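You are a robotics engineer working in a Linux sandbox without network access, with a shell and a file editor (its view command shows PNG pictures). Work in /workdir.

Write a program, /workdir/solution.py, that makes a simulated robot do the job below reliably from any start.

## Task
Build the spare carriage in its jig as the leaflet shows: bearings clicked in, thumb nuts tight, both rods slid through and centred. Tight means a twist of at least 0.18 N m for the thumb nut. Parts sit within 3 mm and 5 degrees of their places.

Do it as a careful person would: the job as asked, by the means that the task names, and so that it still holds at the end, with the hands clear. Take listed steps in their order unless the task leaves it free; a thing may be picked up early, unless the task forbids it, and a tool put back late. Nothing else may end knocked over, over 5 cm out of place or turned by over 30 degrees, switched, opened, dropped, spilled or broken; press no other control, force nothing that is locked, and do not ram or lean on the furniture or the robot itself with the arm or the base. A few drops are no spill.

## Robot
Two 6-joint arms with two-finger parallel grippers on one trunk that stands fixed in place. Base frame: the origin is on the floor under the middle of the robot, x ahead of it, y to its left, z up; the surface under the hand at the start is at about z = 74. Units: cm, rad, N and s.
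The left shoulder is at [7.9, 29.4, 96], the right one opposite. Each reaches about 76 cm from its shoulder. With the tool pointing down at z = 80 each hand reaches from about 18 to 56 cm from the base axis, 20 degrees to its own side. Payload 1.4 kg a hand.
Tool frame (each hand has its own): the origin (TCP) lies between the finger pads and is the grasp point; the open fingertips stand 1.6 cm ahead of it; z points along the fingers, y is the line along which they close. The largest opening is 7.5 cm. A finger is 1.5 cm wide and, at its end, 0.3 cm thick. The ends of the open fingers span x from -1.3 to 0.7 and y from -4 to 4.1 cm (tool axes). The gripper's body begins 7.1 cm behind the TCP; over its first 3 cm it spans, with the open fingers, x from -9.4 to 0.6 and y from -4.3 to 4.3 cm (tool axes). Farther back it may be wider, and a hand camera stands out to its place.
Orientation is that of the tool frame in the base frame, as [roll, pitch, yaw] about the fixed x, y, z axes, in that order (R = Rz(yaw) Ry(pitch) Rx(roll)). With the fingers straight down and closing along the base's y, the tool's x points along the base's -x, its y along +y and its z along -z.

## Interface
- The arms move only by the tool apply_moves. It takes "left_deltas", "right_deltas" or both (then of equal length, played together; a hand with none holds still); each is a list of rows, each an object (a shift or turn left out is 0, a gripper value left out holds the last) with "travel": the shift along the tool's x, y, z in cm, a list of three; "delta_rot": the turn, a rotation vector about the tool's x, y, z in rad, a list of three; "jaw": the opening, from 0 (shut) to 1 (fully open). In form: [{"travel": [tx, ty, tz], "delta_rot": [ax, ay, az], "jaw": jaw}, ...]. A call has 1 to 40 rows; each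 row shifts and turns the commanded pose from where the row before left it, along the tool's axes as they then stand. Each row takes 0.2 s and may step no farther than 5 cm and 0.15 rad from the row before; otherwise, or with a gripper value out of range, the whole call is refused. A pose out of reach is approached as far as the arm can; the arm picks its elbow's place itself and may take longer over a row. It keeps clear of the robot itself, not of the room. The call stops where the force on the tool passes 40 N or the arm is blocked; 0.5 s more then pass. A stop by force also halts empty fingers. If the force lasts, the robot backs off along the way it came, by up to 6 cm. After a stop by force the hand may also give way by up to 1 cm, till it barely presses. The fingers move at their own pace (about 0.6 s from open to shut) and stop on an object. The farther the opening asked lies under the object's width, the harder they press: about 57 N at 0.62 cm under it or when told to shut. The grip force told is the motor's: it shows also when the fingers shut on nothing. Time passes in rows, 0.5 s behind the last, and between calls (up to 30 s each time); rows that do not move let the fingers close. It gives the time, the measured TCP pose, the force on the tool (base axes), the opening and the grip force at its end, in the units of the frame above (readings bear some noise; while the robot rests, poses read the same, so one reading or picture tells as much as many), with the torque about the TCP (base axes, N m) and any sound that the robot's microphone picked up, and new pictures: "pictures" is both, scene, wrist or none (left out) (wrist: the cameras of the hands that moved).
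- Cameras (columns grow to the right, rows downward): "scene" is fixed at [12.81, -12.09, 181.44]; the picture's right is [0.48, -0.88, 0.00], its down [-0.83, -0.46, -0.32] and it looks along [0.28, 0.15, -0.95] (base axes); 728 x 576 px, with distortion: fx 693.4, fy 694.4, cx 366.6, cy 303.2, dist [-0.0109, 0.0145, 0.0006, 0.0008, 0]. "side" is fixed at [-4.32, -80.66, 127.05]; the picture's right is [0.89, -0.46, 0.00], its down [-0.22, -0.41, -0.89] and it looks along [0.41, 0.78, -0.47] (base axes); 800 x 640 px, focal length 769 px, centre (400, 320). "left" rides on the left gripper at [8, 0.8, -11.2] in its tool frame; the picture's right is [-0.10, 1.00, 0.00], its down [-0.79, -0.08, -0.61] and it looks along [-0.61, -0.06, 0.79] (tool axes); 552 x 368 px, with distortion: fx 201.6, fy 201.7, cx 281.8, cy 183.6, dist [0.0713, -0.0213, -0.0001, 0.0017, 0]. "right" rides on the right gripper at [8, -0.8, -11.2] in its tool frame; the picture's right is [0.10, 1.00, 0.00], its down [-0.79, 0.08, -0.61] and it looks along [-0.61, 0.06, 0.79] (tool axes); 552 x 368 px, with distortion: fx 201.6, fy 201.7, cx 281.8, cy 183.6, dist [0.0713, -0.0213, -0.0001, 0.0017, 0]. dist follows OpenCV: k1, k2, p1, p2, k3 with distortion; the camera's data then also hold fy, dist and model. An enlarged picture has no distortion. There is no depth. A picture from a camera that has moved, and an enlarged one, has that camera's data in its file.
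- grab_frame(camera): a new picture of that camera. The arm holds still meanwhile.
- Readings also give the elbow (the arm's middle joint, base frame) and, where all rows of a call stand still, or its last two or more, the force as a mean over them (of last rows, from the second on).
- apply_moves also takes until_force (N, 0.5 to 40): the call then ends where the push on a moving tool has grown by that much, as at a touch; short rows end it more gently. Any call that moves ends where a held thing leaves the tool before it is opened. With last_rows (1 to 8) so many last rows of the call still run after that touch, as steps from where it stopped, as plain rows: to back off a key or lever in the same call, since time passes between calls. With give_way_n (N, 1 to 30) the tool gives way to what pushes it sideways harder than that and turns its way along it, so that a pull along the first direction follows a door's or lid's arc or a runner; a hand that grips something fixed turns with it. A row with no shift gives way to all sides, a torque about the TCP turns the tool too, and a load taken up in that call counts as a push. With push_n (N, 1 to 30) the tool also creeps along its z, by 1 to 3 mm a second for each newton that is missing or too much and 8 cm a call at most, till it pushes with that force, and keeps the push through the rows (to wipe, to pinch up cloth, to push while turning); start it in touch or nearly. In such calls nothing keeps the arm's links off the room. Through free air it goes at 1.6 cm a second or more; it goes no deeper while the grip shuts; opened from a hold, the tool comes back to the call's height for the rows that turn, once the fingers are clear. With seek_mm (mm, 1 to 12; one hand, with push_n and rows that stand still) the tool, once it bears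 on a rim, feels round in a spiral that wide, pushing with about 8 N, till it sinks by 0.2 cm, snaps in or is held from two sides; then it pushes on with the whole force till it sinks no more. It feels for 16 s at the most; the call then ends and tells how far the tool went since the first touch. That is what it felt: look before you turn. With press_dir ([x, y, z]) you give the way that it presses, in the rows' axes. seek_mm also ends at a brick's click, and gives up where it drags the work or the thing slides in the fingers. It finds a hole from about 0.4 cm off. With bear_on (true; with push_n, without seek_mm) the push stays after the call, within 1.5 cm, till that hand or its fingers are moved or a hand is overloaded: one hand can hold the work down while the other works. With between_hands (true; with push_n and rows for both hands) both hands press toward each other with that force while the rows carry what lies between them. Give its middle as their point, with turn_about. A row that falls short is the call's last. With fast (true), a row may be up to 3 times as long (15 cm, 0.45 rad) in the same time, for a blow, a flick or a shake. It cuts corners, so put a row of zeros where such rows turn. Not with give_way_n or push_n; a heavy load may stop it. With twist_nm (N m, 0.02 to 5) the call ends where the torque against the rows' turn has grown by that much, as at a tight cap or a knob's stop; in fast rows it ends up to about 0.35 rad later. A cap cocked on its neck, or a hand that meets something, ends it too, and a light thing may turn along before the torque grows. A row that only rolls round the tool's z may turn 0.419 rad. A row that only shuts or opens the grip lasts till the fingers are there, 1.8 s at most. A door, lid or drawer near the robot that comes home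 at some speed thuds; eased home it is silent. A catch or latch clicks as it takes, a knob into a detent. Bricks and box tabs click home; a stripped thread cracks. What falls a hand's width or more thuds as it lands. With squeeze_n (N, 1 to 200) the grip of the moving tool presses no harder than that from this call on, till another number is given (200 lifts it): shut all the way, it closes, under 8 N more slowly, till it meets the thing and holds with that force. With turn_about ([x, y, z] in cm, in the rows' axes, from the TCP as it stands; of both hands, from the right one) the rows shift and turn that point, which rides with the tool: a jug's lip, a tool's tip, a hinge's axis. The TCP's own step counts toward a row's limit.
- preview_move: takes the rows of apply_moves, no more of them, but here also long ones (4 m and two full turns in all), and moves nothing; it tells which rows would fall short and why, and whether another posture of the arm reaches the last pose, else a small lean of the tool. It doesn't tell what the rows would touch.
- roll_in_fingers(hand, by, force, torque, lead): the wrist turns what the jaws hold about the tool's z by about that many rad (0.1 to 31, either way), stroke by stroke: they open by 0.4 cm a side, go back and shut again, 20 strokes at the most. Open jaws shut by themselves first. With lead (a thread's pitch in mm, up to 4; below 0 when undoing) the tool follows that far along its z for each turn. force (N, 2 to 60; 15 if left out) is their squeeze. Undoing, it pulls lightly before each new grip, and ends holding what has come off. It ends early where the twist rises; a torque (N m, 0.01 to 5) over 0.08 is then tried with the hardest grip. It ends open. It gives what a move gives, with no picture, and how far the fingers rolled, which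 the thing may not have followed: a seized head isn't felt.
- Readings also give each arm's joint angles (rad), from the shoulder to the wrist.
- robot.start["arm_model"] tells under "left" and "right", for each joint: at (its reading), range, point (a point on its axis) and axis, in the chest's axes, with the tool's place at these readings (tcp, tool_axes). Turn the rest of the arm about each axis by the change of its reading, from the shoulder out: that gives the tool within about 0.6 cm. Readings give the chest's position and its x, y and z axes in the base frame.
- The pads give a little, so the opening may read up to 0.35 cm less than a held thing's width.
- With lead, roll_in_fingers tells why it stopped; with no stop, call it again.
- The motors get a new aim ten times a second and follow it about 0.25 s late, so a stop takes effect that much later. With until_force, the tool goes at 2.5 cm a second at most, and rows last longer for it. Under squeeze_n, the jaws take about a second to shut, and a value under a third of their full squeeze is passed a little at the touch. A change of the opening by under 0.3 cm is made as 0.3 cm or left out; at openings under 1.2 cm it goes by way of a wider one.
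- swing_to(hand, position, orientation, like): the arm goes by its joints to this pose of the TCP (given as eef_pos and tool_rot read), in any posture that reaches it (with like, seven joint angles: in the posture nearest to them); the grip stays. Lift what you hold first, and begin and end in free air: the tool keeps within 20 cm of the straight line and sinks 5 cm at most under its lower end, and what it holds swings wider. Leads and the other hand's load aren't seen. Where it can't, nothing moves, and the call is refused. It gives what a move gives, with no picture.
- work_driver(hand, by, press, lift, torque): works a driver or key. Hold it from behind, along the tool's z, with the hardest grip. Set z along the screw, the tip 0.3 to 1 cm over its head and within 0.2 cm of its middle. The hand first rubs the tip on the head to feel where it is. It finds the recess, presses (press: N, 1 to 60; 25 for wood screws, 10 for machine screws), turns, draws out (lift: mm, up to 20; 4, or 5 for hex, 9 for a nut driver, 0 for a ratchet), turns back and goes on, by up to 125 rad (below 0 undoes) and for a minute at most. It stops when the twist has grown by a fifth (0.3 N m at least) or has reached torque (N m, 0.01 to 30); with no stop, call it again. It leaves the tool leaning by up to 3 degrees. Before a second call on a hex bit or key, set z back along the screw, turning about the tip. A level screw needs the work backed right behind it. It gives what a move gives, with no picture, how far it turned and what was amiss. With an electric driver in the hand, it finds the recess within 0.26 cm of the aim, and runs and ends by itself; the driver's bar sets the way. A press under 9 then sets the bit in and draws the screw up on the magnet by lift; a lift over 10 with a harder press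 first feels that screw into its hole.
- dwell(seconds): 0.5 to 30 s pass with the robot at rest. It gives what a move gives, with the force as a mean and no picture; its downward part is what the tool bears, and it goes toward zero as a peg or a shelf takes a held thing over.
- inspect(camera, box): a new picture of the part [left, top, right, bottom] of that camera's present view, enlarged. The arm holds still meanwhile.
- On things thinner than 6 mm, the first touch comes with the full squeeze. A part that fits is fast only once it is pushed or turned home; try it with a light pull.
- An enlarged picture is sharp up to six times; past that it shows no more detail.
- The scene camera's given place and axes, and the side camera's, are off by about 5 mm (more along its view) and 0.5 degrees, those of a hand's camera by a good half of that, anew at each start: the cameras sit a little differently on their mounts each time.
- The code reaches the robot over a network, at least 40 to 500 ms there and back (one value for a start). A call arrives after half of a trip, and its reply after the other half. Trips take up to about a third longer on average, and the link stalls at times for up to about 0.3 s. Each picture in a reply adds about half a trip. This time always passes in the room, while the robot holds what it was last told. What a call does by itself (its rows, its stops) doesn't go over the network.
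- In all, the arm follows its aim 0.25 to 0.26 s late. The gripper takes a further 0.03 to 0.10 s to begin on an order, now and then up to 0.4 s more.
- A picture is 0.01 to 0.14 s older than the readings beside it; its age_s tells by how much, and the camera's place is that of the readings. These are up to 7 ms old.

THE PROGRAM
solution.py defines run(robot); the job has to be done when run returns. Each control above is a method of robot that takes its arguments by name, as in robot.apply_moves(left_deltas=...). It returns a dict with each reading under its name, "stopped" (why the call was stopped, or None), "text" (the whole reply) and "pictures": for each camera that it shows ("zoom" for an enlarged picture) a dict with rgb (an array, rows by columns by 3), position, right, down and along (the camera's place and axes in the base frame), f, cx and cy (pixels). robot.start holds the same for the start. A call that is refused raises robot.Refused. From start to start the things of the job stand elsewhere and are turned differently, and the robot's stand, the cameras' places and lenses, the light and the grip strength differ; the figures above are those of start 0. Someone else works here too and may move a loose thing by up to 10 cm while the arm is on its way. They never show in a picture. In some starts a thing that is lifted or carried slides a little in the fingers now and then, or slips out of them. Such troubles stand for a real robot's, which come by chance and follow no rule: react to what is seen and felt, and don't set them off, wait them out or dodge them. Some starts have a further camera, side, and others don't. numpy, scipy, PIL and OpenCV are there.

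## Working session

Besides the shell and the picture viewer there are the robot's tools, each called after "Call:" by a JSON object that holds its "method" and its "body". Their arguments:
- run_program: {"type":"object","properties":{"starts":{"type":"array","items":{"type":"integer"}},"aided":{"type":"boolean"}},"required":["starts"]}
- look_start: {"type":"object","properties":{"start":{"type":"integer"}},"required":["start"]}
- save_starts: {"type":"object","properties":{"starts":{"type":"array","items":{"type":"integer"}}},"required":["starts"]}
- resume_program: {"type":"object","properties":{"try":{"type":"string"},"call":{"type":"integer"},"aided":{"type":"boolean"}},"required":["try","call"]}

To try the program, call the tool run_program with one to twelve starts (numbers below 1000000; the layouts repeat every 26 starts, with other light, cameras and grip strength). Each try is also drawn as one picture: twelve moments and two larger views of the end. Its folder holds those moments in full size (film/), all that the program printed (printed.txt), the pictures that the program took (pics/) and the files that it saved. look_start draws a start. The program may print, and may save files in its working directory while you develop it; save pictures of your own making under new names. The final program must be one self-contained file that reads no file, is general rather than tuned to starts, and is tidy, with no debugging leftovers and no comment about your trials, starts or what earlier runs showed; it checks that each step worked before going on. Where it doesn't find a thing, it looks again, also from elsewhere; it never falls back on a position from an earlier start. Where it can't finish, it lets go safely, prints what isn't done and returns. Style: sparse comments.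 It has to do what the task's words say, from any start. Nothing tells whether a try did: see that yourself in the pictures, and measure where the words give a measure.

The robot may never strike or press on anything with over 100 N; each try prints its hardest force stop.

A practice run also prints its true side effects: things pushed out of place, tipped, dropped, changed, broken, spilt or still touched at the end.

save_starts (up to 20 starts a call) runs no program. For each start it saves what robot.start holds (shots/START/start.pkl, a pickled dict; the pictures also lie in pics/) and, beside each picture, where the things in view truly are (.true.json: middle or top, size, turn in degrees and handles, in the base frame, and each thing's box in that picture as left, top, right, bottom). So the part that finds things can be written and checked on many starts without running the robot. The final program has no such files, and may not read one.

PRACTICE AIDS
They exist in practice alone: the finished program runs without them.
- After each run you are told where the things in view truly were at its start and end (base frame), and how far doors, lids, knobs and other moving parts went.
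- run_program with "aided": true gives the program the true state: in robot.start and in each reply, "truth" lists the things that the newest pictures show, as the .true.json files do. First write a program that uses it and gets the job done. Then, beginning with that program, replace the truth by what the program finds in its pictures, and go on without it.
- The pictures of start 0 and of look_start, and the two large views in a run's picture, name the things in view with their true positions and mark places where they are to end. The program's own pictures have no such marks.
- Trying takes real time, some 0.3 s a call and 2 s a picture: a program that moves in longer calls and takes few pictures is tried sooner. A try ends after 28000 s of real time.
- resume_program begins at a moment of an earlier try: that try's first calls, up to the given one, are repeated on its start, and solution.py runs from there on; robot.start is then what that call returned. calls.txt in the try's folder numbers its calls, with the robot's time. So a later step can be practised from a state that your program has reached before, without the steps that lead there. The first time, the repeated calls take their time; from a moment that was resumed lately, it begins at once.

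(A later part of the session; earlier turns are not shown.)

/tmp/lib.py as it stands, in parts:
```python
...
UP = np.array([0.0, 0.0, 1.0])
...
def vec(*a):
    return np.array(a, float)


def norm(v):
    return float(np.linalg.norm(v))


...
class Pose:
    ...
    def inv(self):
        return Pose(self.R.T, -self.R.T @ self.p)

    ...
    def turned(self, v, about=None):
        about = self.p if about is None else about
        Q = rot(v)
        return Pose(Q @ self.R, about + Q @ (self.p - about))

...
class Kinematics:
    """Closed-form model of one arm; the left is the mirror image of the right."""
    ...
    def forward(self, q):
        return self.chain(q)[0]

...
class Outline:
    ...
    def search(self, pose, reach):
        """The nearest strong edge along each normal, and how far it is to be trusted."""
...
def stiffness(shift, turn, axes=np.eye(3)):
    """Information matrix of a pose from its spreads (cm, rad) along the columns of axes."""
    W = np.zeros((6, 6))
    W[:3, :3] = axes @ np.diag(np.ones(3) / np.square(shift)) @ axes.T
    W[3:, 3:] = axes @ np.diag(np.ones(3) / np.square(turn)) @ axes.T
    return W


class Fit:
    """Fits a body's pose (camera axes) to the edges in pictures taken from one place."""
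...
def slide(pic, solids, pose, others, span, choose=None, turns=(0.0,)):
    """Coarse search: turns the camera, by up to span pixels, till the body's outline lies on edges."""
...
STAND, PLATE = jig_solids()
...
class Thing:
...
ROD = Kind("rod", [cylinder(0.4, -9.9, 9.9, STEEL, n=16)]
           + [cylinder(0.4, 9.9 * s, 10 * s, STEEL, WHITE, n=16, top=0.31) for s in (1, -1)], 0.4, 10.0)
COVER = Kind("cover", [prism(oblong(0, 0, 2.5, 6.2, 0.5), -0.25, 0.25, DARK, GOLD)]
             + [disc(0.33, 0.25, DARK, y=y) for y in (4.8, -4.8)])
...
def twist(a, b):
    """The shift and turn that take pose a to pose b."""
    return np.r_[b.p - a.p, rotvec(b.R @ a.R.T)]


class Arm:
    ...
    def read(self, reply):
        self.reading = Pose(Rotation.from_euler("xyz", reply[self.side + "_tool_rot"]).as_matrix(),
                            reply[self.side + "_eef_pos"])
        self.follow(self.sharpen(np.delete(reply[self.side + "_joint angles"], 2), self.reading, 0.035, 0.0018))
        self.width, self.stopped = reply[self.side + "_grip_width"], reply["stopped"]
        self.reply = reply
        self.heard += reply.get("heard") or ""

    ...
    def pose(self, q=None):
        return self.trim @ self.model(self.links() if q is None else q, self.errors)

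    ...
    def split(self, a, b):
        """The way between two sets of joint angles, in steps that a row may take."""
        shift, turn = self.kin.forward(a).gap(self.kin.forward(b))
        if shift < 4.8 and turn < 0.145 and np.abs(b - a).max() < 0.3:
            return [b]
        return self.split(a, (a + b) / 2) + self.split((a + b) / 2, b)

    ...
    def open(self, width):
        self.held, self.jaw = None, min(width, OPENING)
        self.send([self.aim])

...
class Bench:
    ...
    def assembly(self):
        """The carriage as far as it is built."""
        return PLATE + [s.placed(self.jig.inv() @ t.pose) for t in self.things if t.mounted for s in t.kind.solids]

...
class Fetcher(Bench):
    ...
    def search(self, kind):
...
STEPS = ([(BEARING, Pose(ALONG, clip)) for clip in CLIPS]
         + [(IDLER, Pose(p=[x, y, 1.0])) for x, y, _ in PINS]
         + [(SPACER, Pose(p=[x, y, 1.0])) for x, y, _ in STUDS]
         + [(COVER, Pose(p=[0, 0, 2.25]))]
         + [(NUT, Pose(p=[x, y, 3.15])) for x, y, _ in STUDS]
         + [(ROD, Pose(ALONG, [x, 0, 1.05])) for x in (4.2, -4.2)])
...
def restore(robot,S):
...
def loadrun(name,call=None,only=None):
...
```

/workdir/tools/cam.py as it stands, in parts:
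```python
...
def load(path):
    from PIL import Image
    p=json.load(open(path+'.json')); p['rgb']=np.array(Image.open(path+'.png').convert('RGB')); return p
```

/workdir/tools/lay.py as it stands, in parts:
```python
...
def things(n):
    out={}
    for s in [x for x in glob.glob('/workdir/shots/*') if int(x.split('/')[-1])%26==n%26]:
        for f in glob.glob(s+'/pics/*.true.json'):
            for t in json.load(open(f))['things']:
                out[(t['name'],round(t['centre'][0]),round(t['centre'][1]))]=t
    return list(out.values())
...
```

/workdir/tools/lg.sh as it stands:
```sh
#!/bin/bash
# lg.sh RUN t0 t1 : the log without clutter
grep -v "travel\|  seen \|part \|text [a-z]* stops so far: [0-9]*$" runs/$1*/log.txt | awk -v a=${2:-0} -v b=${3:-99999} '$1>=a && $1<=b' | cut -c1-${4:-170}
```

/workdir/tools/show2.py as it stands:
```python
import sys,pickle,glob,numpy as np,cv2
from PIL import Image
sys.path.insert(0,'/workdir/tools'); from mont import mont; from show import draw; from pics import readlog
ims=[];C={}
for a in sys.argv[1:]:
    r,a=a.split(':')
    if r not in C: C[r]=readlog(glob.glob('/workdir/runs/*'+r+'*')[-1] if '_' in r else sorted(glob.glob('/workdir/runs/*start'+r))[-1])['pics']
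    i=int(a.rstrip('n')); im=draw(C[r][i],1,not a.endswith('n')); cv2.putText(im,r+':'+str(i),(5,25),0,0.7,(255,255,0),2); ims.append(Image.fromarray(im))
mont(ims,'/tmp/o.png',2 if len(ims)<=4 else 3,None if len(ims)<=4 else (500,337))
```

View /tmp/o.png

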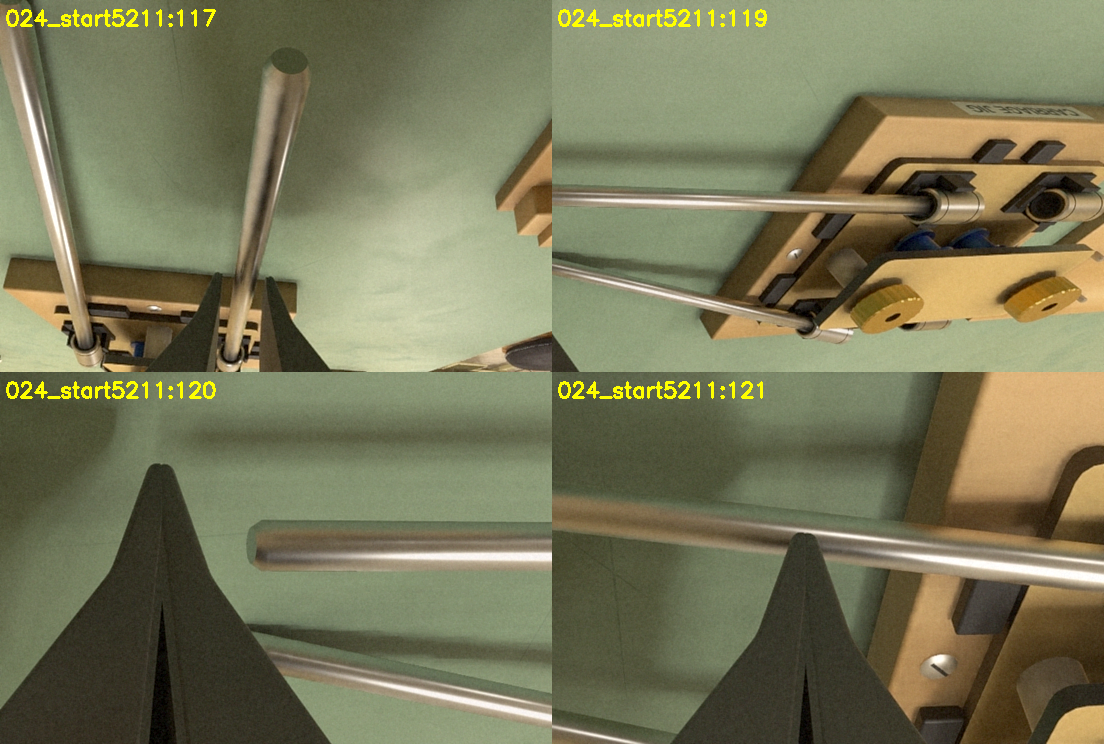

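```bash
cd /workdir && cat tools/load.py | head -40; cat > /tmp/d1.py <<'E'
exec(open('/tmp/lib.py').read())
import sys
S=pickle.load(open('runs/023_start5211/states.pkl','rb'))[1022]
job,_=restore(None,S)
sys.path.insert(0,'tools')
job2,pics,L=loadrun('024_start5211',None,only=[117,118,119]) if False else (None,None,None)
E
grep -n "def loadrun" -A25 tools/*.py | head -50
```

```text
def mkpic(e,pose=None):
    R,p=e['pose'] if pose is None else (pose.R,pose.p)
    return Picture(dict(f=e['f'],cx=e['c'][0],cy=e['c'][1],rgb=e['rgb'],right=R[:,0],down=R[:,1],along=R[:,2],position=p))
def load10(n):
    L=pickle.load(open(f'/workdir/runs/010_start{n}/log.pkl','rb')); jig=Pose(*L[-1]['jig']); out=[]
    for side in('left','right'):
        a=Arm.__new__(Arm); a.kin=Kinematics(side,vec(6,30 if side=='left' else -30,96)); a.side=side
        a.errors=[e for e in L if e['tag']=='cal' and e['side']==side][-1]['errors']
        for e in L:
            if e.get('side')==side and 'rgb' in e:
                pic=mkpic(e,a.model(e['q'],a.errors)@Pose(*e['eye'])); pic.tint=vec(-.16,-.2); pic.tag=e['tag']; pic.side=side; pic.hand=(finger_solids(e['width']),Pose(*e['eye']).inv()); out.append(pic)
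    return jig,out
def loadrun(name,call=None,only=None):
    import glob
    d=glob.glob('/workdir/runs/'+name+'*')[0]
    import sys; sys.path.insert(0,'/workdir/tools'); from pics import readlog
    L=readlog(d); pics=[]
    for i,e in enumerate(L['pics']):
        if only is not None and i not in only: pics.append(None); continue
        pic=mkpic(e); pic.tint=e['tint']; pic.links=e['links']; pic.side=e['side']; pic.eye=Pose(*e['eye']); pic.hand=(finger_solids(e['width']),pic.eye.inv()); pic.e=e; pic.n=i; pics.append(pic)
    PICS[:]=[dict(fits=[]) for _ in pics]
    S=pickle.load(open(d+'/states.pkl','rb'))
    job,extra=restore(None,S[call or min(S)])
    return job,pics,L
tools/load.py:13:def loadrun(name,call=None,only=None):
tools/load.py-14-    import glob
tools/load.py-15-    d=glob.glob('/workdir/runs/'+name+'*')[0]
tools/load.py-16-    import sys; sys.path.insert(0,'/workdir/tools'); from pics import readlog
tools/load.py-17-    L=readlog(d); pics=[]
tools/load.py-18-    for i,e in enumerate(L['pics']):
tools/load.py-19-        if only is not None and i not in only: pics.append(None); continue
tools/load.py-20-        pic=mkpic(e); pic.tint=e['tint']; pic.links=e['links']; pic.side=e['side']; pic.eye=Pose(*e['eye']); pic.hand=(finger_solids(e['width']),pic.eye.inv()); pic.e=e; pic.n=i; pics.append(pic)
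tools/load.py-21-    PICS[:]=[dict(fits=[]) for _ in pics]
tools/load.py-22-    S=pickle.load(open(d+'/states.pkl','rb'))
tools/load.py-23-    job,extra=restore(None,S[call or min(S)])
tools/load.py-24-    return job,pics,L
```

```bash
cd /workdir && cp runs/023_start5211/states.pkl runs/024_start5211/states.pkl; cat > /tmp/d1.py <<'E'
exec(open('/tmp/lib.py').read())
np.set_printoptions(precision=3,suppress=True)
job,pics,L=loadrun('024_start5211',1022,only=[117,118,119])
job.things=[t for t in job.things if t.kind is not COVER]+[Thing(COVER,job.jig@Pose(p=[0,0,2.25]))]; job.things[-1].mounted=True
place=job.jig@STEPS[-1][1]
for i in (117,118,119):
    pic=pics[i]; pose=pic.pose.inv()@job.jig
    rod=place@Pose(p=-12.3*UP)
    st=slide(pic,STAND+job.assembly(),pose,[pic.hand],20)
    f=Fit([pic],STAND+job.assembly(),st,stiffness(0.4,0.01),[pic.hand,(ROD.solids,pic.pose.inv()@rod)],reaches=(10,7,4,2.5))
    J=f.pose
    for droop in (0,0.02,0.04):
        r0=J@job.jig.inv()@rod.turned(job.jig.R@vec(droop,0,0),job.jig([-4.2,-3.6,1.05]))
        W=stiffness(0.5,0.05)
        g=Fit([pic],ROD.solids,r0,stiffness(0.15,0.02),[pic.hand,(STAND+job.assembly(),J)],reaches=(10,7,4,2.5))
        loc=J.inv()@g.pose
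        print(i,'jig %.2f %d'%(f.support,f.count),'rod %.2f %d'%(g.support,g.count),'tip',loc(10*UP),'rear',loc(-10*UP),'axis',loc.R[:,2])
E
python3 /tmp/d1.py
```

```text
117 jig 0.61 319 rod 0.55 132 tip [-4.222 -2.166  0.937] rear [ -4.27  -22.165   1.045] axis [ 0.002  1.    -0.005]
117 jig 0.61 319 rod 0.65 110 tip [-4.225 -2.253  1.118] rear [ -4.295 -22.242   0.434] axis [0.004 0.999 0.034]
117 jig 0.61 319 rod 0.60 109 tip [-4.22  -2.21   1.086] rear [ -4.314 -22.194   0.283] axis [0.005 0.999 0.04 ]
118 jig 0.66 427 rod 0.73 164 tip [-4.207 -2.299  1.149] rear [ -4.354 -22.288   0.503] axis [0.007 0.999 0.032]
118 jig 0.66 427 rod 0.75 167 tip [-4.2   -2.303  1.193] rear [ -4.385 -22.279   0.228] axis [0.009 0.999 0.048]
118 jig 0.66 427 rod 0.82 170 tip [-4.194 -2.308  1.244] rear [ -4.412 -22.266  -0.026] axis [0.011 0.998 0.063]
119 jig 0.70 1001 rod 0.44 167 tip [-4.325 -2.302  0.902] rear [ -4.158 -22.3     1.078] axis [-0.008  1.    -0.009]
119 jig 0.70 1001 rod 0.44 167 tip [-4.344 -2.299  0.93 ] rear [ -3.999 -22.296   0.835] axis [-0.017  1.     0.005]
119 jig 0.70 1001 rod 0.82 171 tip [-4.156 -2.299  1.063] rear [ -4.225 -22.28    0.189] axis [0.003 0.999 0.044]
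```

```bash
cd /workdir && cat > /tmp/d2.py <<'E'
exec(open('/tmp/lib.py').read())
import glob,re
np.set_printoptions(precision=2,suppress=True,linewidth=200)
for r in sorted(glob.glob('runs/023_start*'))+['runs/024_start5211','runs/022_start4171']:
    T=pickle.load(open(r+'/log.pkl','rb'))['trace']
    L=open(r+'/log.txt').read().split('\n')
    prev=''
    for i,l in enumerate(L):
        m=re.search(r'^ *(\d+) c\d+ fed (\S+) ',l)
        if m and float(m[2])<-10 and 'feel' in prev:
            t=float(m[1]); e=min(T,key=lambda e:abs(e['t']-t)); k=Kinematics(e['side'],vec(6,30 if e['side']=='left' else -30,96))
            P=k.forward(e['q']); print(r[5:],e['side'][0],'p',e['p'],'q',e['q'],'z',P.R[:,2], re.findall(r'feel (\S+ \S+ \S+ \S+)',prev))
        prev=l
E
python3 /tmp/d2.py
```

```text
023_start5200 r p [ 52.22 -25.32  77.92] q [ 0.01  0.93  1.29  0.92  0.99 -1.55] z [-0.01  0.55 -0.84] ['0 1.12 0.04 -0.01']
023_start5200 r p [ 43.75 -25.53  78.01] q [-0.    0.67  1.79  0.7   0.98 -1.58] z [-0.02  0.55 -0.83] ['0 1.03 0.04 -0.08']
023_start5201 r p [ 60.5  -30.61  78.05] q [-0.11  1.19  0.82  0.95  0.92 -1.66] z [ 0.21  0.58 -0.79] ['0 0.99 0.06 0.04']
023_start5201 r p [ 52.22 -30.24  77.86] q [-0.12  1.    1.18  0.99  0.93 -1.68] z [ 0.05  0.6  -0.8 ] ['-0.10 1.25 0.14 0.17']
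023_start5203 r p [ 57.85 -21.09  77.87] q [ 0.08  1.07  1.05  0.89  0.97 -1.51] z [ 0.06  0.57 -0.82] ['0 0.59 0.36 -0.16']
023_start5203 r p [ 49.43 -20.42  77.99] q [ 0.12  0.82  1.52  0.73  0.98 -1.47] z [-0.01  0.56 -0.83] ['0 1.26 0.12 -0.02']
023_start5205 r p [ 58.23 -22.05  77.89] q [-0.02  0.97  1.2   0.8   0.92 -1.62] z [ 0.15  0.61 -0.78] ['0 1.17 -0.04 0.01']
023_start5205 r p [ 49.81 -21.95  78.01] q [-0.01  0.76  1.6   0.72  0.91 -1.62] z [ 0.06  0.61 -0.79] ['0 1.16 0.01 0.04']
023_start5206 r p [ 57.93 -13.28  77.49] q [ 0.22  0.91  1.4   0.42  1.   -1.26] z [ 0.22  0.6  -0.77] ['0 2.01 0.10 0.08']
023_start5206 r p [ 49.48 -15.1   78.09] q [ 0.2   0.79  1.58  0.6   0.96 -1.28] z [ 0.02  0.59 -0.8 ] ['0 0.85 -0.04 0.01']
023_start5209 r p [ 62.45 -13.96  77.88] q [ 0.2   0.99  1.29  0.32  1.05 -1.36] z [ 0.34  0.58 -0.74] ['-0.10 1.12 -0.04 0.20']
023_start5209 r p [ 62.86 -15.69  77.98] q [ 0.19  1.02  1.21  0.4   1.1  -1.41] z [ 0.34  0.52 -0.78] ['0 0.78 -0.32 0.01']
023_start5210 r p [63.89 -9.31 77.83] q [ 0.29  0.94  1.4   0.11  1.1  -1.25] z [ 0.41  0.6  -0.69] ['-0.10 0.48 0.44 0.09']
023_start5210 r p [55.85 -8.95 77.6 ] q [ 0.32  1.04  1.09  0.78  0.98 -1.24] z [ 0.01  0.59 -0.81] ['0 0.89 0.18 -0.32']
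023_start5211 r p [ 62.48 -18.16  77.65] q [ 0.09  0.92  1.42  0.24  0.97 -1.42] z [ 0.38  0.61 -0.7 ] ['0 0.85 0.01 0.01']
023_start5219 r p [52.92 -8.16 77.91] q [ 0.31  0.89  1.38  0.58  0.97 -1.2 ] z [ 0.05  0.61 -0.79] ['0 1.16 0.04 -0.01']
023_start5219 r p [44.59 -8.08 77.95] q [ 0.37  0.65  1.82  0.37  0.98 -1.14] z [ 0.02  0.61 -0.79] ['0 1.12 -0.02 -0.13']
023_start5222 r p [58.05 -8.96 77.93] q [ 0.3   0.93  1.34  0.42  1.05 -1.23] z [ 0.21  0.59 -0.78] ['0 1.12 0.07 -0.06']
023_start5222 l p [49.59 20.02 77.95] q [ 0.12  0.84  1.48  0.78  0.97 -1.43] z [-0.03 -0.57 -0.82] ['0 1.23 -0.06 0.11']
023_start5225 r p [ 57.64 -15.7   77.89] q [ 0.22  0.94  1.32  0.53  1.07 -1.33] z [ 0.19  0.54 -0.82] ['0 1.11 0.01 0.04']
023_start5225 r p [ 49.44 -15.92  78.11] q [ 0.24  0.81  1.52  0.65  1.01 -1.33] z [ 0.    0.54 -0.84] ['0 1.09 0.04 0.03']
024_start5211 r p [ 62.4  -18.65  77.43] q [ 0.07  0.98  1.29  0.41  0.95 -1.41] z [ 0.32  0.61 -0.72] ['0 1.06 0.34 0.13']
024_start5211 r p [ 54.23 -17.69  78.14] q [ 0.1   0.91  1.33  0.75  0.94 -1.4 ] z [ 0.07  0.6  -0.8 ] ['0 1.05 0.07 -0.01']
022_start4171 r p [ 62.78 -18.97  77.96] q [ 0.08  1.02  1.15  0.55  0.99 -1.47] z [ 0.29  0.58 -0.76] ['0 1.12 -0.39 -0.28']
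022_start4171 r p [ 62.37 -18.35  77.93] q [ 0.09  1.01  1.16  0.55  0.98 -1.42] z [ 0.29  0.58 -0.76] ['0 1.12 -0.27 0.02']
```

```bash
cd /workdir && cat > /tmp/cl2.py <<'E'
exec(open('/tmp/lib.py').read())
import glob,re
np.set_printoptions(precision=3,suppress=True,linewidth=200)
rows=[]
for r in sorted(glob.glob('runs/02[1234]_start*')):
    try: T=pickle.load(open(r+'/log.pkl','rb'))['trace']
    except Exception as e: continue
    L=open(r+'/log.txt').read().split('\n')
    bl={int(l.split()[0]):int(re.search(r'row (\d+)',l)[1]) for l in L if 'was blocked' in l}
    for a,e in zip(T,T[1:]):
        if e['n']==4 and abs(e['load'][1])>0.07 and a['side']==e['side'] and e['w']<0.3:
            k=Kinematics(e['side'],vec(6,30 if e['side']=='left' else -30,96))
            lag=e['aim']-a['q']; d=twist(k.forward(a['q']),k.forward(e['aim']))
            b=bl.get(int(round(e['t'])),0)
            rows.append((b,norm(d[:3]),norm(d[3:]),lag,r[-4:],e['t'],math.degrees(math.acos(-k.forward(a['q']).R[2,2])),e['F'],e['aim']))
B=[x for x in rows if x[0]]; N=[x for x in rows if not x[0]]
print(len(B),len(N))
for x in B[:30]: print('B',x[0],'%.1f %.2f'%x[1:3],x[3],x[4],'%.0f tilt %.0f'%x[5:7],x[7],np.round(x[8][1:4],2))
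for key in (lambda x:x[1],lambda x:x[2],lambda x:x[3][3],lambda x:x[3][1]):
    print()
    for x in sorted(N,key=key)[-3:]: print('N','%.1f %.2f'%x[1:3],x[3],x[4],'%.0f tilt %.0f'%x[5:7],x[7],np.round(x[8][1:4],2))
E
python3 /tmp/cl2.py
```

```text
71 424
B 4 12.9 0.32 [-0.012  0.125  0.07   0.127 -0.037 -0.003] 3129 184 tilt 41 [-0.8, -1.0, 2.0] [1.22 1.13 0.45]
B 4 14.5 0.37 [-0.016  0.139  0.078  0.149 -0.054  0.004] 3129 242 tilt 44 [1.1, -1.1, 2.4] [1.22 1.17 0.44]
B 4 13.3 0.34 [-0.014  0.126  0.071  0.137 -0.049  0.003] 3129 253 tilt 44 [-0.4, -1.0, 1.4] [1.2  1.15 0.42]
B 4 13.3 0.34 [-0.014  0.126  0.071  0.139 -0.049  0.003] 3129 294 tilt 45 [-2.1, -0.7, 3.1] [1.19 1.17 0.41]
B 4 14.9 0.38 [-0.015  0.141  0.079  0.154 -0.05  -0.001] 3130 232 tilt 44 [-1.3, 0.6, 2.7] [1.26 1.09 0.48]
B 4 13.8 0.35 [-0.014  0.128  0.073  0.144 -0.047 -0.002] 3130 245 tilt 45 [-3.2, 1.2, 3.0] [1.24 1.07 0.46]
B 4 13.6 0.34 [-0.013  0.128  0.072  0.141 -0.045 -0.002] 3130 288 tilt 44 [-0.7, 1.1, 2.6] [1.24 1.08 0.46]
B 4 13.6 0.34 [-0.014  0.128  0.072  0.139 -0.046 -0.002] 3130 301 tilt 44 [-2.0, 1.2, 4.1] [1.24 1.07 0.47]
B 4 13.7 0.35 [-0.014  0.128  0.073  0.143 -0.046 -0.002] 3130 346 tilt 45 [-3.2, 0.8, 3.7] [1.24 1.08 0.46]
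B 4 13.5 0.34 [-0.014  0.127  0.072  0.138 -0.046 -0.002] 3130 363 tilt 44 [-1.9, 0.6, 3.3] [1.24 1.07 0.47]
B 4 13.7 0.35 [-0.013  0.128  0.073  0.144 -0.046 -0.002] 3130 409 tilt 45 [-2.4, 1.6, 2.8] [1.24 1.08 0.45]
B 4 13.7 0.35 [-0.014  0.128  0.073  0.143 -0.046 -0.002] 3130 425 tilt 45 [-3.1, 1.4, 3.3] [1.25 1.06 0.47]
B 4 14.9 0.38 [-0.015  0.141  0.079  0.153 -0.051 -0.001] 3130 470 tilt 44 [-3.3, 0.0, 3.6] [1.26 1.09 0.47]
B 4 14.8 0.34 [-0.02   0.191  0.097  0.048 -0.013  0.006] 4163 205 tilt 25 [0.1, -0.6, 5.3] [1.26 1.07 0.75]
B 4 14.7 0.33 [-0.017  0.19   0.097  0.045 -0.009  0.005] 4163 260 tilt 25 [-0.1, -0.2, 4.4] [1.25 1.09 0.73]
B 4 14.6 0.33 [-0.018  0.189  0.096  0.044 -0.01   0.006] 4163 284 tilt 25 [0.9, 1.0, 5.2] [1.25 1.09 0.73]
B 4 14.0 0.30 [-0.022  0.188  0.094  0.014 -0.003  0.006] 4163 457 tilt 24 [1.4, -0.5, 5.0] [1.27 1.08 0.73]
B 4 14.1 0.30 [-0.022  0.187  0.093  0.016 -0.004  0.006] 4163 477 tilt 24 [0.9, -0.9, 4.8] [1.28 1.11 0.68]
B 4 14.1 0.30 [-0.022  0.187  0.094  0.016 -0.004  0.006] 4163 587 tilt 24 [0.6, 0.9, 4.7] [1.27 1.09 0.72]
B 1 14.3 0.30 [-0.023  0.188  0.095  0.021 -0.006  0.006] 4163 610 tilt 24 [1.0, 1.1, 5.4] [1.29 1.07 0.72]
B 4 14.6 0.32 [-0.021  0.189  0.096  0.037 -0.01   0.006] 4163 659 tilt 25 [1.6, -0.5, 5.0] [1.27 1.08 0.73]
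B 4 14.6 0.32 [-0.021  0.189  0.096  0.038 -0.011  0.006] 4163 680 tilt 25 [0.9, 1.3, 5.9] [1.27 1.08 0.73]
B 4 14.6 0.33 [-0.02   0.189  0.096  0.042 -0.012  0.006] 4163 733 tilt 25 [-0.2, -0.4, 5.4] [1.26 1.1  0.71]
B 4 14.5 0.32 [-0.021  0.189  0.096  0.036 -0.01   0.006] 4163 756 tilt 25 [1.2, -0.3, 5.1] [1.28 1.08 0.72]
B 4 14.9 0.33 [-0.02   0.189  0.095  0.05  -0.015  0.006] 4163 807 tilt 25 [1.1, 0.0, 4.9] [1.28 1.12 0.68]
B 4 14.4 0.31 [-0.021  0.188  0.094  0.029 -0.008  0.006] 4163 829 tilt 24 [1.7, -0.2, 6.0] [1.29 1.09 0.69]
B 4 13.1 0.33 [-0.012  0.126  0.07   0.129 -0.038 -0.003] 4169 142 tilt 42 [0.4, -0.8, 2.5] [1.22 1.12 0.46]
B 4 13.0 0.33 [-0.012  0.125  0.07   0.128 -0.038 -0.003] 4169 155 tilt 41 [0.4, 0.2, 2.2] [1.22 1.13 0.45]
B 4 14.7 0.37 [-0.016  0.14   0.079  0.154 -0.053  0.003] 4169 448 tilt 44 [-0.8, 0.2, 2.7] [1.22 1.16 0.44]
B 4 13.8 0.35 [-0.013  0.128  0.073  0.145 -0.046 -0.002] 4170 254 tilt 45 [-2.2, 1.3, 4.7] [1.24 1.08 0.45]

N 15.9 0.38 [-0.014  0.173  0.09   0.12  -0.024 -0.002] 5211 1908 tilt 37 [-0.5, 2.4, 25.3] [1.21 1.19 0.51]
N 16.0 0.40 [-0.023  0.182  0.097  0.121 -0.056  0.009] 5225 271 tilt 34 [-1.8, 3.0, 26.8] [1.2  1.24 0.6 ]
N 16.1 0.40 [-0.023  0.182  0.097  0.123 -0.056  0.009] 5225 250 tilt 34 [-4.1, 1.2, 26.7] [1.19 1.25 0.6 ]

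N 15.9 0.38 [-0.014  0.172  0.089  0.121 -0.025 -0.002] 5211 1890 tilt 37 [-1.8, 2.3, 26.0] [1.21 1.21 0.5 ]
N 16.0 0.40 [-0.023  0.182  0.097  0.121 -0.056  0.009] 5225 271 tilt 34 [-1.8, 3.0, 26.8] [1.2  1.24 0.6 ]
N 16.1 0.40 [-0.023  0.182  0.097  0.123 -0.056  0.009] 5225 250 tilt 34 [-4.1, 1.2, 26.7] [1.19 1.25 0.6 ]

N 13.6 0.34 [-0.014  0.128  0.072  0.14  -0.046 -0.002] 3130 230 tilt 44 [1.1, -4.1, 17.4] [1.24 1.08 0.46]
N 13.4 0.34 [-0.014  0.126  0.071  0.14  -0.049  0.003] 4169 446 tilt 45 [-4.6, 0.5, 17.4] [1.2  1.15 0.42]
N 13.6 0.34 [-0.013  0.128  0.072  0.142 -0.045 -0.002] 4170 319 tilt 45 [0.1, -3.3, 17.7] [1.23 1.09 0.45]

N 12.4 0.28 [-0.016  0.181  0.096  0.001  0.002  0.007] 5206 1819 tilt 16 [0.5, -3.6, 31.3] [1.2  1.16 0.88]
N 16.1 0.40 [-0.023  0.182  0.097  0.123 -0.056  0.009] 5225 250 tilt 34 [-4.1, 1.2, 26.7] [1.19 1.25 0.6 ]
N 16.0 0.40 [-0.023  0.182  0.097  0.121 -0.056  0.009] 5225 271 tilt 34 [-1.8, 3.0, 26.8] [1.2  1.24 0.6 ]
```

```bash
cd /workdir && for r in runs/023_start*; do echo -n "${r:14}: "; grep -h "CHECKPOINT bearing\|CHECKPOINT idler\| click \|NOT DONE bearing\|heard: .*snap\|was blocked\| on clip" $r/log.txt | awk '/CHECKPOINT idler/{exit} /CHECKPOINT bearing/{printf " |"} / on clip/{printf " o"} / click /{printf " c%d",$5} /NOT DONE/{printf " ND"} /snap/{printf " S"} /blocked/{printf " B"}'; echo; done; tools/lg.sh 023_start5211 280 370 150 | grep -v "held\|sight\|plan" | head -60
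```

```text
5200:  | o c20 S | o c10 S | o c5 S | o c5 S
5201:  | o c35 S | o c30 S | o c20 S | o o o c15 S
5203:  | o c35 S | o c25 S | o o o c20 S | o o c10 S
5205:  | o c25 S | o o o c20 S | o c10 S |
5206:  | o c35 S | o c30 S | o c20 S | o c15 S
5209:  | o c44 B c44 B ND c44 B c44 B ND o o o c44 B c44 B ND B B B B o c44 B c44 B ND o o o c44 B c44 B ND o o o o o c44 S | o c44 S | o o c25 S |
5210:  | o c35 S | o c44 B c44 B ND o o o c44 B c44 B ND S o | o c20 S | o c25 S
5211:  | o c44 S | o c35 S | o c30 S | o ND o c15 B c15 B ND o c15 S
5214:  | o c40 B c40 S | o o o c35 B c35 B ND o c35 S | |
5219:  | o c15 S | o o c25 S | o o o o ND o c5 S |
5222:  | o c25 S | o c35 S | o c10 S | o c20 S
5225:  | o o c30 S | o o o c35 B c35 B ND c30 S | o c15 S | o c15 S
   285 c196 on clip [-0.11  0.11 -0.28]
   289 c198 CHECKPOINT let go call 198
   289 c199 seen at bearing [0.53 0.8 ] 103 [ 0.02 -0.04  0.35 -5.67  0.1   2.72]
   289 c199 NOT DONE bearing
   303 c204 glimpse 0.81 964 [-0.07  0.02 -0.02]
   303 c205 measure bearing 0.77 141 [-0.01 -0.07 -0.31] [ 0.04  0.99 -0.1 ]
   307 c208 measure bearing 0.61 110 [0.04 0.01 0.02] [ 0.04  0.99 -0.11]
   311 c211 at grip [-0.06 -0.04 -0.09]
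   312 c212 shut 2.34 of 2.40
   318 c220 register 0.84 1011 [ 0.02  0.03 -0.18] [-0.07 -0.03 -0.19]
   318 c220 line up [ 0.01  0.1  -1.63]
   325 c225 on clip [ 0.08  0.12 -0.27]
   328 c227 CHECKPOINT let go call 227
   328 c228 seen at bearing [0.62 0.49] 97 [ 0.   -0.04  0.27 -2.2  -0.19  1.21]
   328 c228 click right 15.00 56.78
   335 c233 press 6  [0.1  0.06 0.01] [0.4, 0.3, 9.6] [ 0.    0.06  0.04 -0.   -0.    0.  ]
   336 c234 press 14  [0.14 0.06 0.26] [-2.8, -2.0, 16.6] [0.   0.11 0.06 0.   0.   0.  ]
   337 c235 press 16  [0.19 0.01 0.36] [-1.9, -2.2, 20.2] [0.01 0.12 0.07 0.   0.   0.  ]
   339 c236 press 18  [ 0.19 -0.01  0.43] [-0.2, -1.4, 22.0] [0.01 0.13 0.07 0.   0.   0.  ]
   340 c237 press 20  [ 0.18 -0.04  0.49] [-1.9, -2.3, 22.9] [0.01 0.15 0.08 0.   0.   0.  ]
   342 c238 press 22  [ 0.21 -0.04  0.56] [-5.0, -2.8, 25.0] [0.01 0.16 0.08 0.   0.   0.01]
   343 c239 press 24  [0.37 0.   0.8 ] [-4.4, -3.0, 27.9] [0.01 0.17 0.09 0.   0.   0.01]
   345 c240    text right stopped in row 4 (right hand): the arm was blocked (hand on something outside); the commanded pose is now the measured one
   349 c244 seen at bearing [0.67 0.53] 128 [ 0.07  0.08  0.21 -4.25  0.25 -0.85]
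   349 c244 click right 15.00 56.78
   356 c250 press 6  [ 0.09  0.05 -0.02] [-3.5, -0.6, 8.5] [-0.    0.06  0.03  0.   -0.    0.  ]
   357 c251 press 14  [0.14 0.01 0.24] [2.5, 0.4, 18.2] [0.   0.11 0.06 0.   0.   0.  ]
   358 c252 press 16  [ 0.15 -0.05  0.33] [1.8, -0.3, 20.2] [0.01 0.12 0.07 0.   0.   0.  ]
   360 c253 press 18  [ 0.15 -0.07  0.38] [0.8, -1.4, 22.2] [0.01 0.14 0.07 0.   0.   0.  ]
   361 c254 press 20  [ 0.3  -0.04  0.59] [0.7, -0.2, 23.3] [0.01 0.15 0.07 0.   0.   0.  ]
   363 c255 press 22  [ 0.34 -0.04  0.68] [0.7, 0.0, 25.0] [0.01 0.16 0.08 0.   0.   0.01]
   364 c256 press 24  [ 0.34 -0.06  0.78] [3.6, -0.9, 29.7] [0.01 0.17 0.09 0.   0.   0.01]
   366 c257    text right stopped in row 4 (right hand): the arm was blocked (hand on something outside); the commanded pose is now the measured one
   370 c260 NOT DONE bearing
```

```bash
cd /workdir && cat > /tmp/cl3.py <<'E'
import glob,re,numpy as np
rows=[]
for r in sorted(glob.glob('runs/02[23]_start*')):
    L=open(r+'/log.txt').read().split('\n')
    for i,l in enumerate(L):
        if 'CHECKPOINT let go' in l and 'on clip' in L[i-1]:
            m=np.array(re.search(r'\[(.*)\]',L[i-1])[1].split(),float)
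            s=re.search(r'seen at bearing \[(.*?)\] \d+ \[(.*)\]',L[i+1])
            if not s: continue
            tw=np.array(s[2].split(),float); res=''; f=0; tilt=''
            for k in L[i+2:i+40]:
                if ' click ' in k: tilt=k.split()[4]
                if ' press ' in k: f=k.split()[3]
                if 'snap' in k and ' press ' in k: res='S'; break
                if 'blocked' in k: res='B'; break
                if 'NOT DONE' in k: res='ND'; break
            rows.append((res,m[2],r[-4:],m,tw,f,tilt))
for res in ('S','B','ND'):
    X=[x for x in rows if x[0]==res]
    print(res,len(X))
    if res=='S':
        print('z',np.sort([x[1] for x in X])); print('tilt',np.sort([abs(x[4][3]) for x in X])); print('h',np.sort([x[4][2] for x in X])); print('f',np.unique([int(x[5]) for x in X],return_counts=True))
    else:
        for x in X: print(x[2],x[3],x[4],x[5],x[6])
E
python3 /tmp/cl3.py
```

```text
Traceback (most recent call last):
  File "/tmp/cl3.py", line 4, in <module>
    L=open(r+'/log.txt').read().split('\n')
      ~~~~^^^^^^^^^^^^^^
FileNotFoundError: [Errno 2] No such file or directory: 'runs/022_start4161/log.txt'
```

```bash
cd /workdir && sed -i "s#glob.glob('runs/02\[23\]_start\*')#[p[:-8] for p in glob.glob('runs/02[23]_start*/log.txt')]#" /tmp/cl3.py && python3 /tmp/cl3.py
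```

```text
S 66
z [-0.43 -0.32 -0.29 -0.29 -0.28 -0.26 -0.26 -0.25 -0.24 -0.24 -0.24 -0.24
 -0.24 -0.21 -0.2  -0.2  -0.19 -0.19 -0.19 -0.18 -0.17 -0.16 -0.16 -0.15
 -0.14 -0.14 -0.13 -0.13 -0.13 -0.13 -0.13 -0.13 -0.12 -0.12 -0.12 -0.12
 -0.11 -0.11 -0.11 -0.1  -0.1  -0.09 -0.09 -0.09 -0.08 -0.08 -0.07 -0.07
 -0.06 -0.06 -0.05 -0.04 -0.04 -0.02 -0.02 -0.01 -0.01 -0.01 -0.    0.02
  0.03  0.03  0.04  0.04  0.04  0.06]
tilt [0.   0.   0.01 0.01 0.04 0.04 0.04 0.04 0.05 0.06 0.07 0.11 0.11 0.12
 0.13 0.13 0.15 0.15 0.17 0.21 0.26 0.27 0.28 0.28 0.29 0.3  0.3  0.3
 0.31 0.36 0.37 0.45 0.46 0.46 0.46 0.47 0.5  0.53 0.53 0.56 0.56 0.57
 0.58 0.58 0.6  0.61 0.62 0.66 0.67 0.67 0.69 0.73 0.74 0.74 0.81 0.83
 0.84 0.87 0.92 1.   1.12 1.25 1.51 1.55 1.66 2.33]
h [-0.18 -0.17 -0.16 -0.11 -0.11 -0.11 -0.08 -0.08 -0.08 -0.05 -0.05 -0.04
 -0.02 -0.01 -0.01 -0.   -0.    0.01  0.01  0.02  0.04  0.04  0.05  0.05
  0.05  0.05  0.05  0.06  0.06  0.06  0.06  0.06  0.06  0.07  0.07  0.07
  0.08  0.08  0.09  0.09  0.09  0.09  0.1   0.1   0.1   0.11  0.11  0.11
  0.12  0.12  0.13  0.13  0.13  0.14  0.14  0.14  0.14  0.15  0.16  0.18
  0.19  0.2   0.21  0.21  0.21  0.23]
f (array([ 6, 14, 16, 18, 20]), array([ 2,  4, 45, 14,  1]))
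B 25
4163 [-0.04 -0.01 -0.35] [-0.07 -0.08  0.58 -0.62 -0.33 -0.63] 24 25.00
4163 [0.17 0.08 0.14] [ 0.07 -0.13  0.54  1.28 -1.68  0.08] 24 25.00
4163 [0.4  0.13 0.01] [ 0.01 -0.15  0.03  0.18 -0.    0.28] 24 25.00
4163 [-0.08 -0.01  0.06] [ 0.03 -0.09  0.17  1.19  0.06  0.63] 24 25.00
4163 [ 0.12 -0.04 -0.02] [ 0.13  0.04 -0.47 -0.42 -0.28  0.28] 24 25.00
4163 [-0.03 -0.   -0.05] [ 0.08  0.02 -0.02  5.69  0.59 -1.12] 24 25.00
4163 [-0.08 -0.06 -0.21] [ 0.09  0.04  0.11 -3.85  0.15  2.09] 24 25.00
4169 [ 0.08  0.   -0.05] [-0.01 -0.   -0.05  0.82 -0.03 -0.36] 6 44.00
4169 [ 0.11  0.04 -0.11] [ 0.04 -0.04  0.34  1.42 -0.05  2.02] 14 44.00
4170 [-0.    0.03 -0.05] [ 0.04 -0.04  0.16  0.51 -0.22 -0.27] 6 44.00
4170 [-0.05  0.05 -0.14] [-0.12 -0.02 -0.07 -0.2  -0.34 -0.45] 6 44.00
4170 [-0.1  -0.   -0.11] [-0.14 -0.    0.15  0.07  0.01 -0.01] 6 44.00
4170 [-0.12  0.06 -0.37] [-0.03 -0.03  0.05  0.77  0.07  2.62] 14 44.00
4171 [-0.18 -0.11 -0.45] [-0.1   0.03 -0.15 -1.15  0.06  0.6 ] 14 40.00
4171 [-0.43  0.19 -1.16] [ 0.01  0.01 -0.07  0.64  0.03 -5.19] 6 47.00
5209 [-0.03 -0.01 -0.22] [ 0.05 -0.    0.02  0.63  0.25 -2.01] 6 44.00
5209 [-0.05  0.05 -0.2 ] [-0.04  0.03  0.02  0.77 -0.07  0.79] 6 44.00
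5209 [ 0.05 -0.02 -0.09] [ 0.01 -0.03 -0.06  1.11  0.19  0.86] 6 44.00
5209 [-0.01  0.09 -0.35] [-0.01  0.    0.03  0.51  0.03  0.82] 6 44.00
5210 [ 0.03 -0.04 -0.14] [-0.02  0.04 -0.21  1.11 -0.02  1.68] 14 44.00
5210 [ 0.05 -0.   -0.14] [-0.09 -0.09 -0.13 -0.02 -0.09 -2.18] 6 44.00
5211 [ 0.08  0.12 -0.27] [ 0.   -0.04  0.27 -2.2  -0.19  1.21] 24 15.00
5214 [-0.05 -0.03 -0.29] [ 0.18  0.01 -0.01 -0.17  0.14  0.58] 14 40.00
5214 [ 0.07  0.08 -0.02] [-0.05  0.04 -0.02 -0.71  0.15 -1.04] 20 35.00
5225 [ 0.04 -0.05 -0.28] [-0.11  0.05  0.02 -0.16 -0.18 -0.18] 24 35.00
ND 2
5211 [-0.11  0.11 -0.28] [ 0.02 -0.04  0.35 -5.67  0.1   2.72] 0 
5219 [-0.06  0.01 -0.34] [ 0.03 -0.02  0.08  6.85  0.23  0.72] 0 
```

```bash
cd /workdir && python3 tools/show2.py 024_start5211:6 024_start5211:7 024_start5211:114 024_start5211:115
```

```text
(no output)
```

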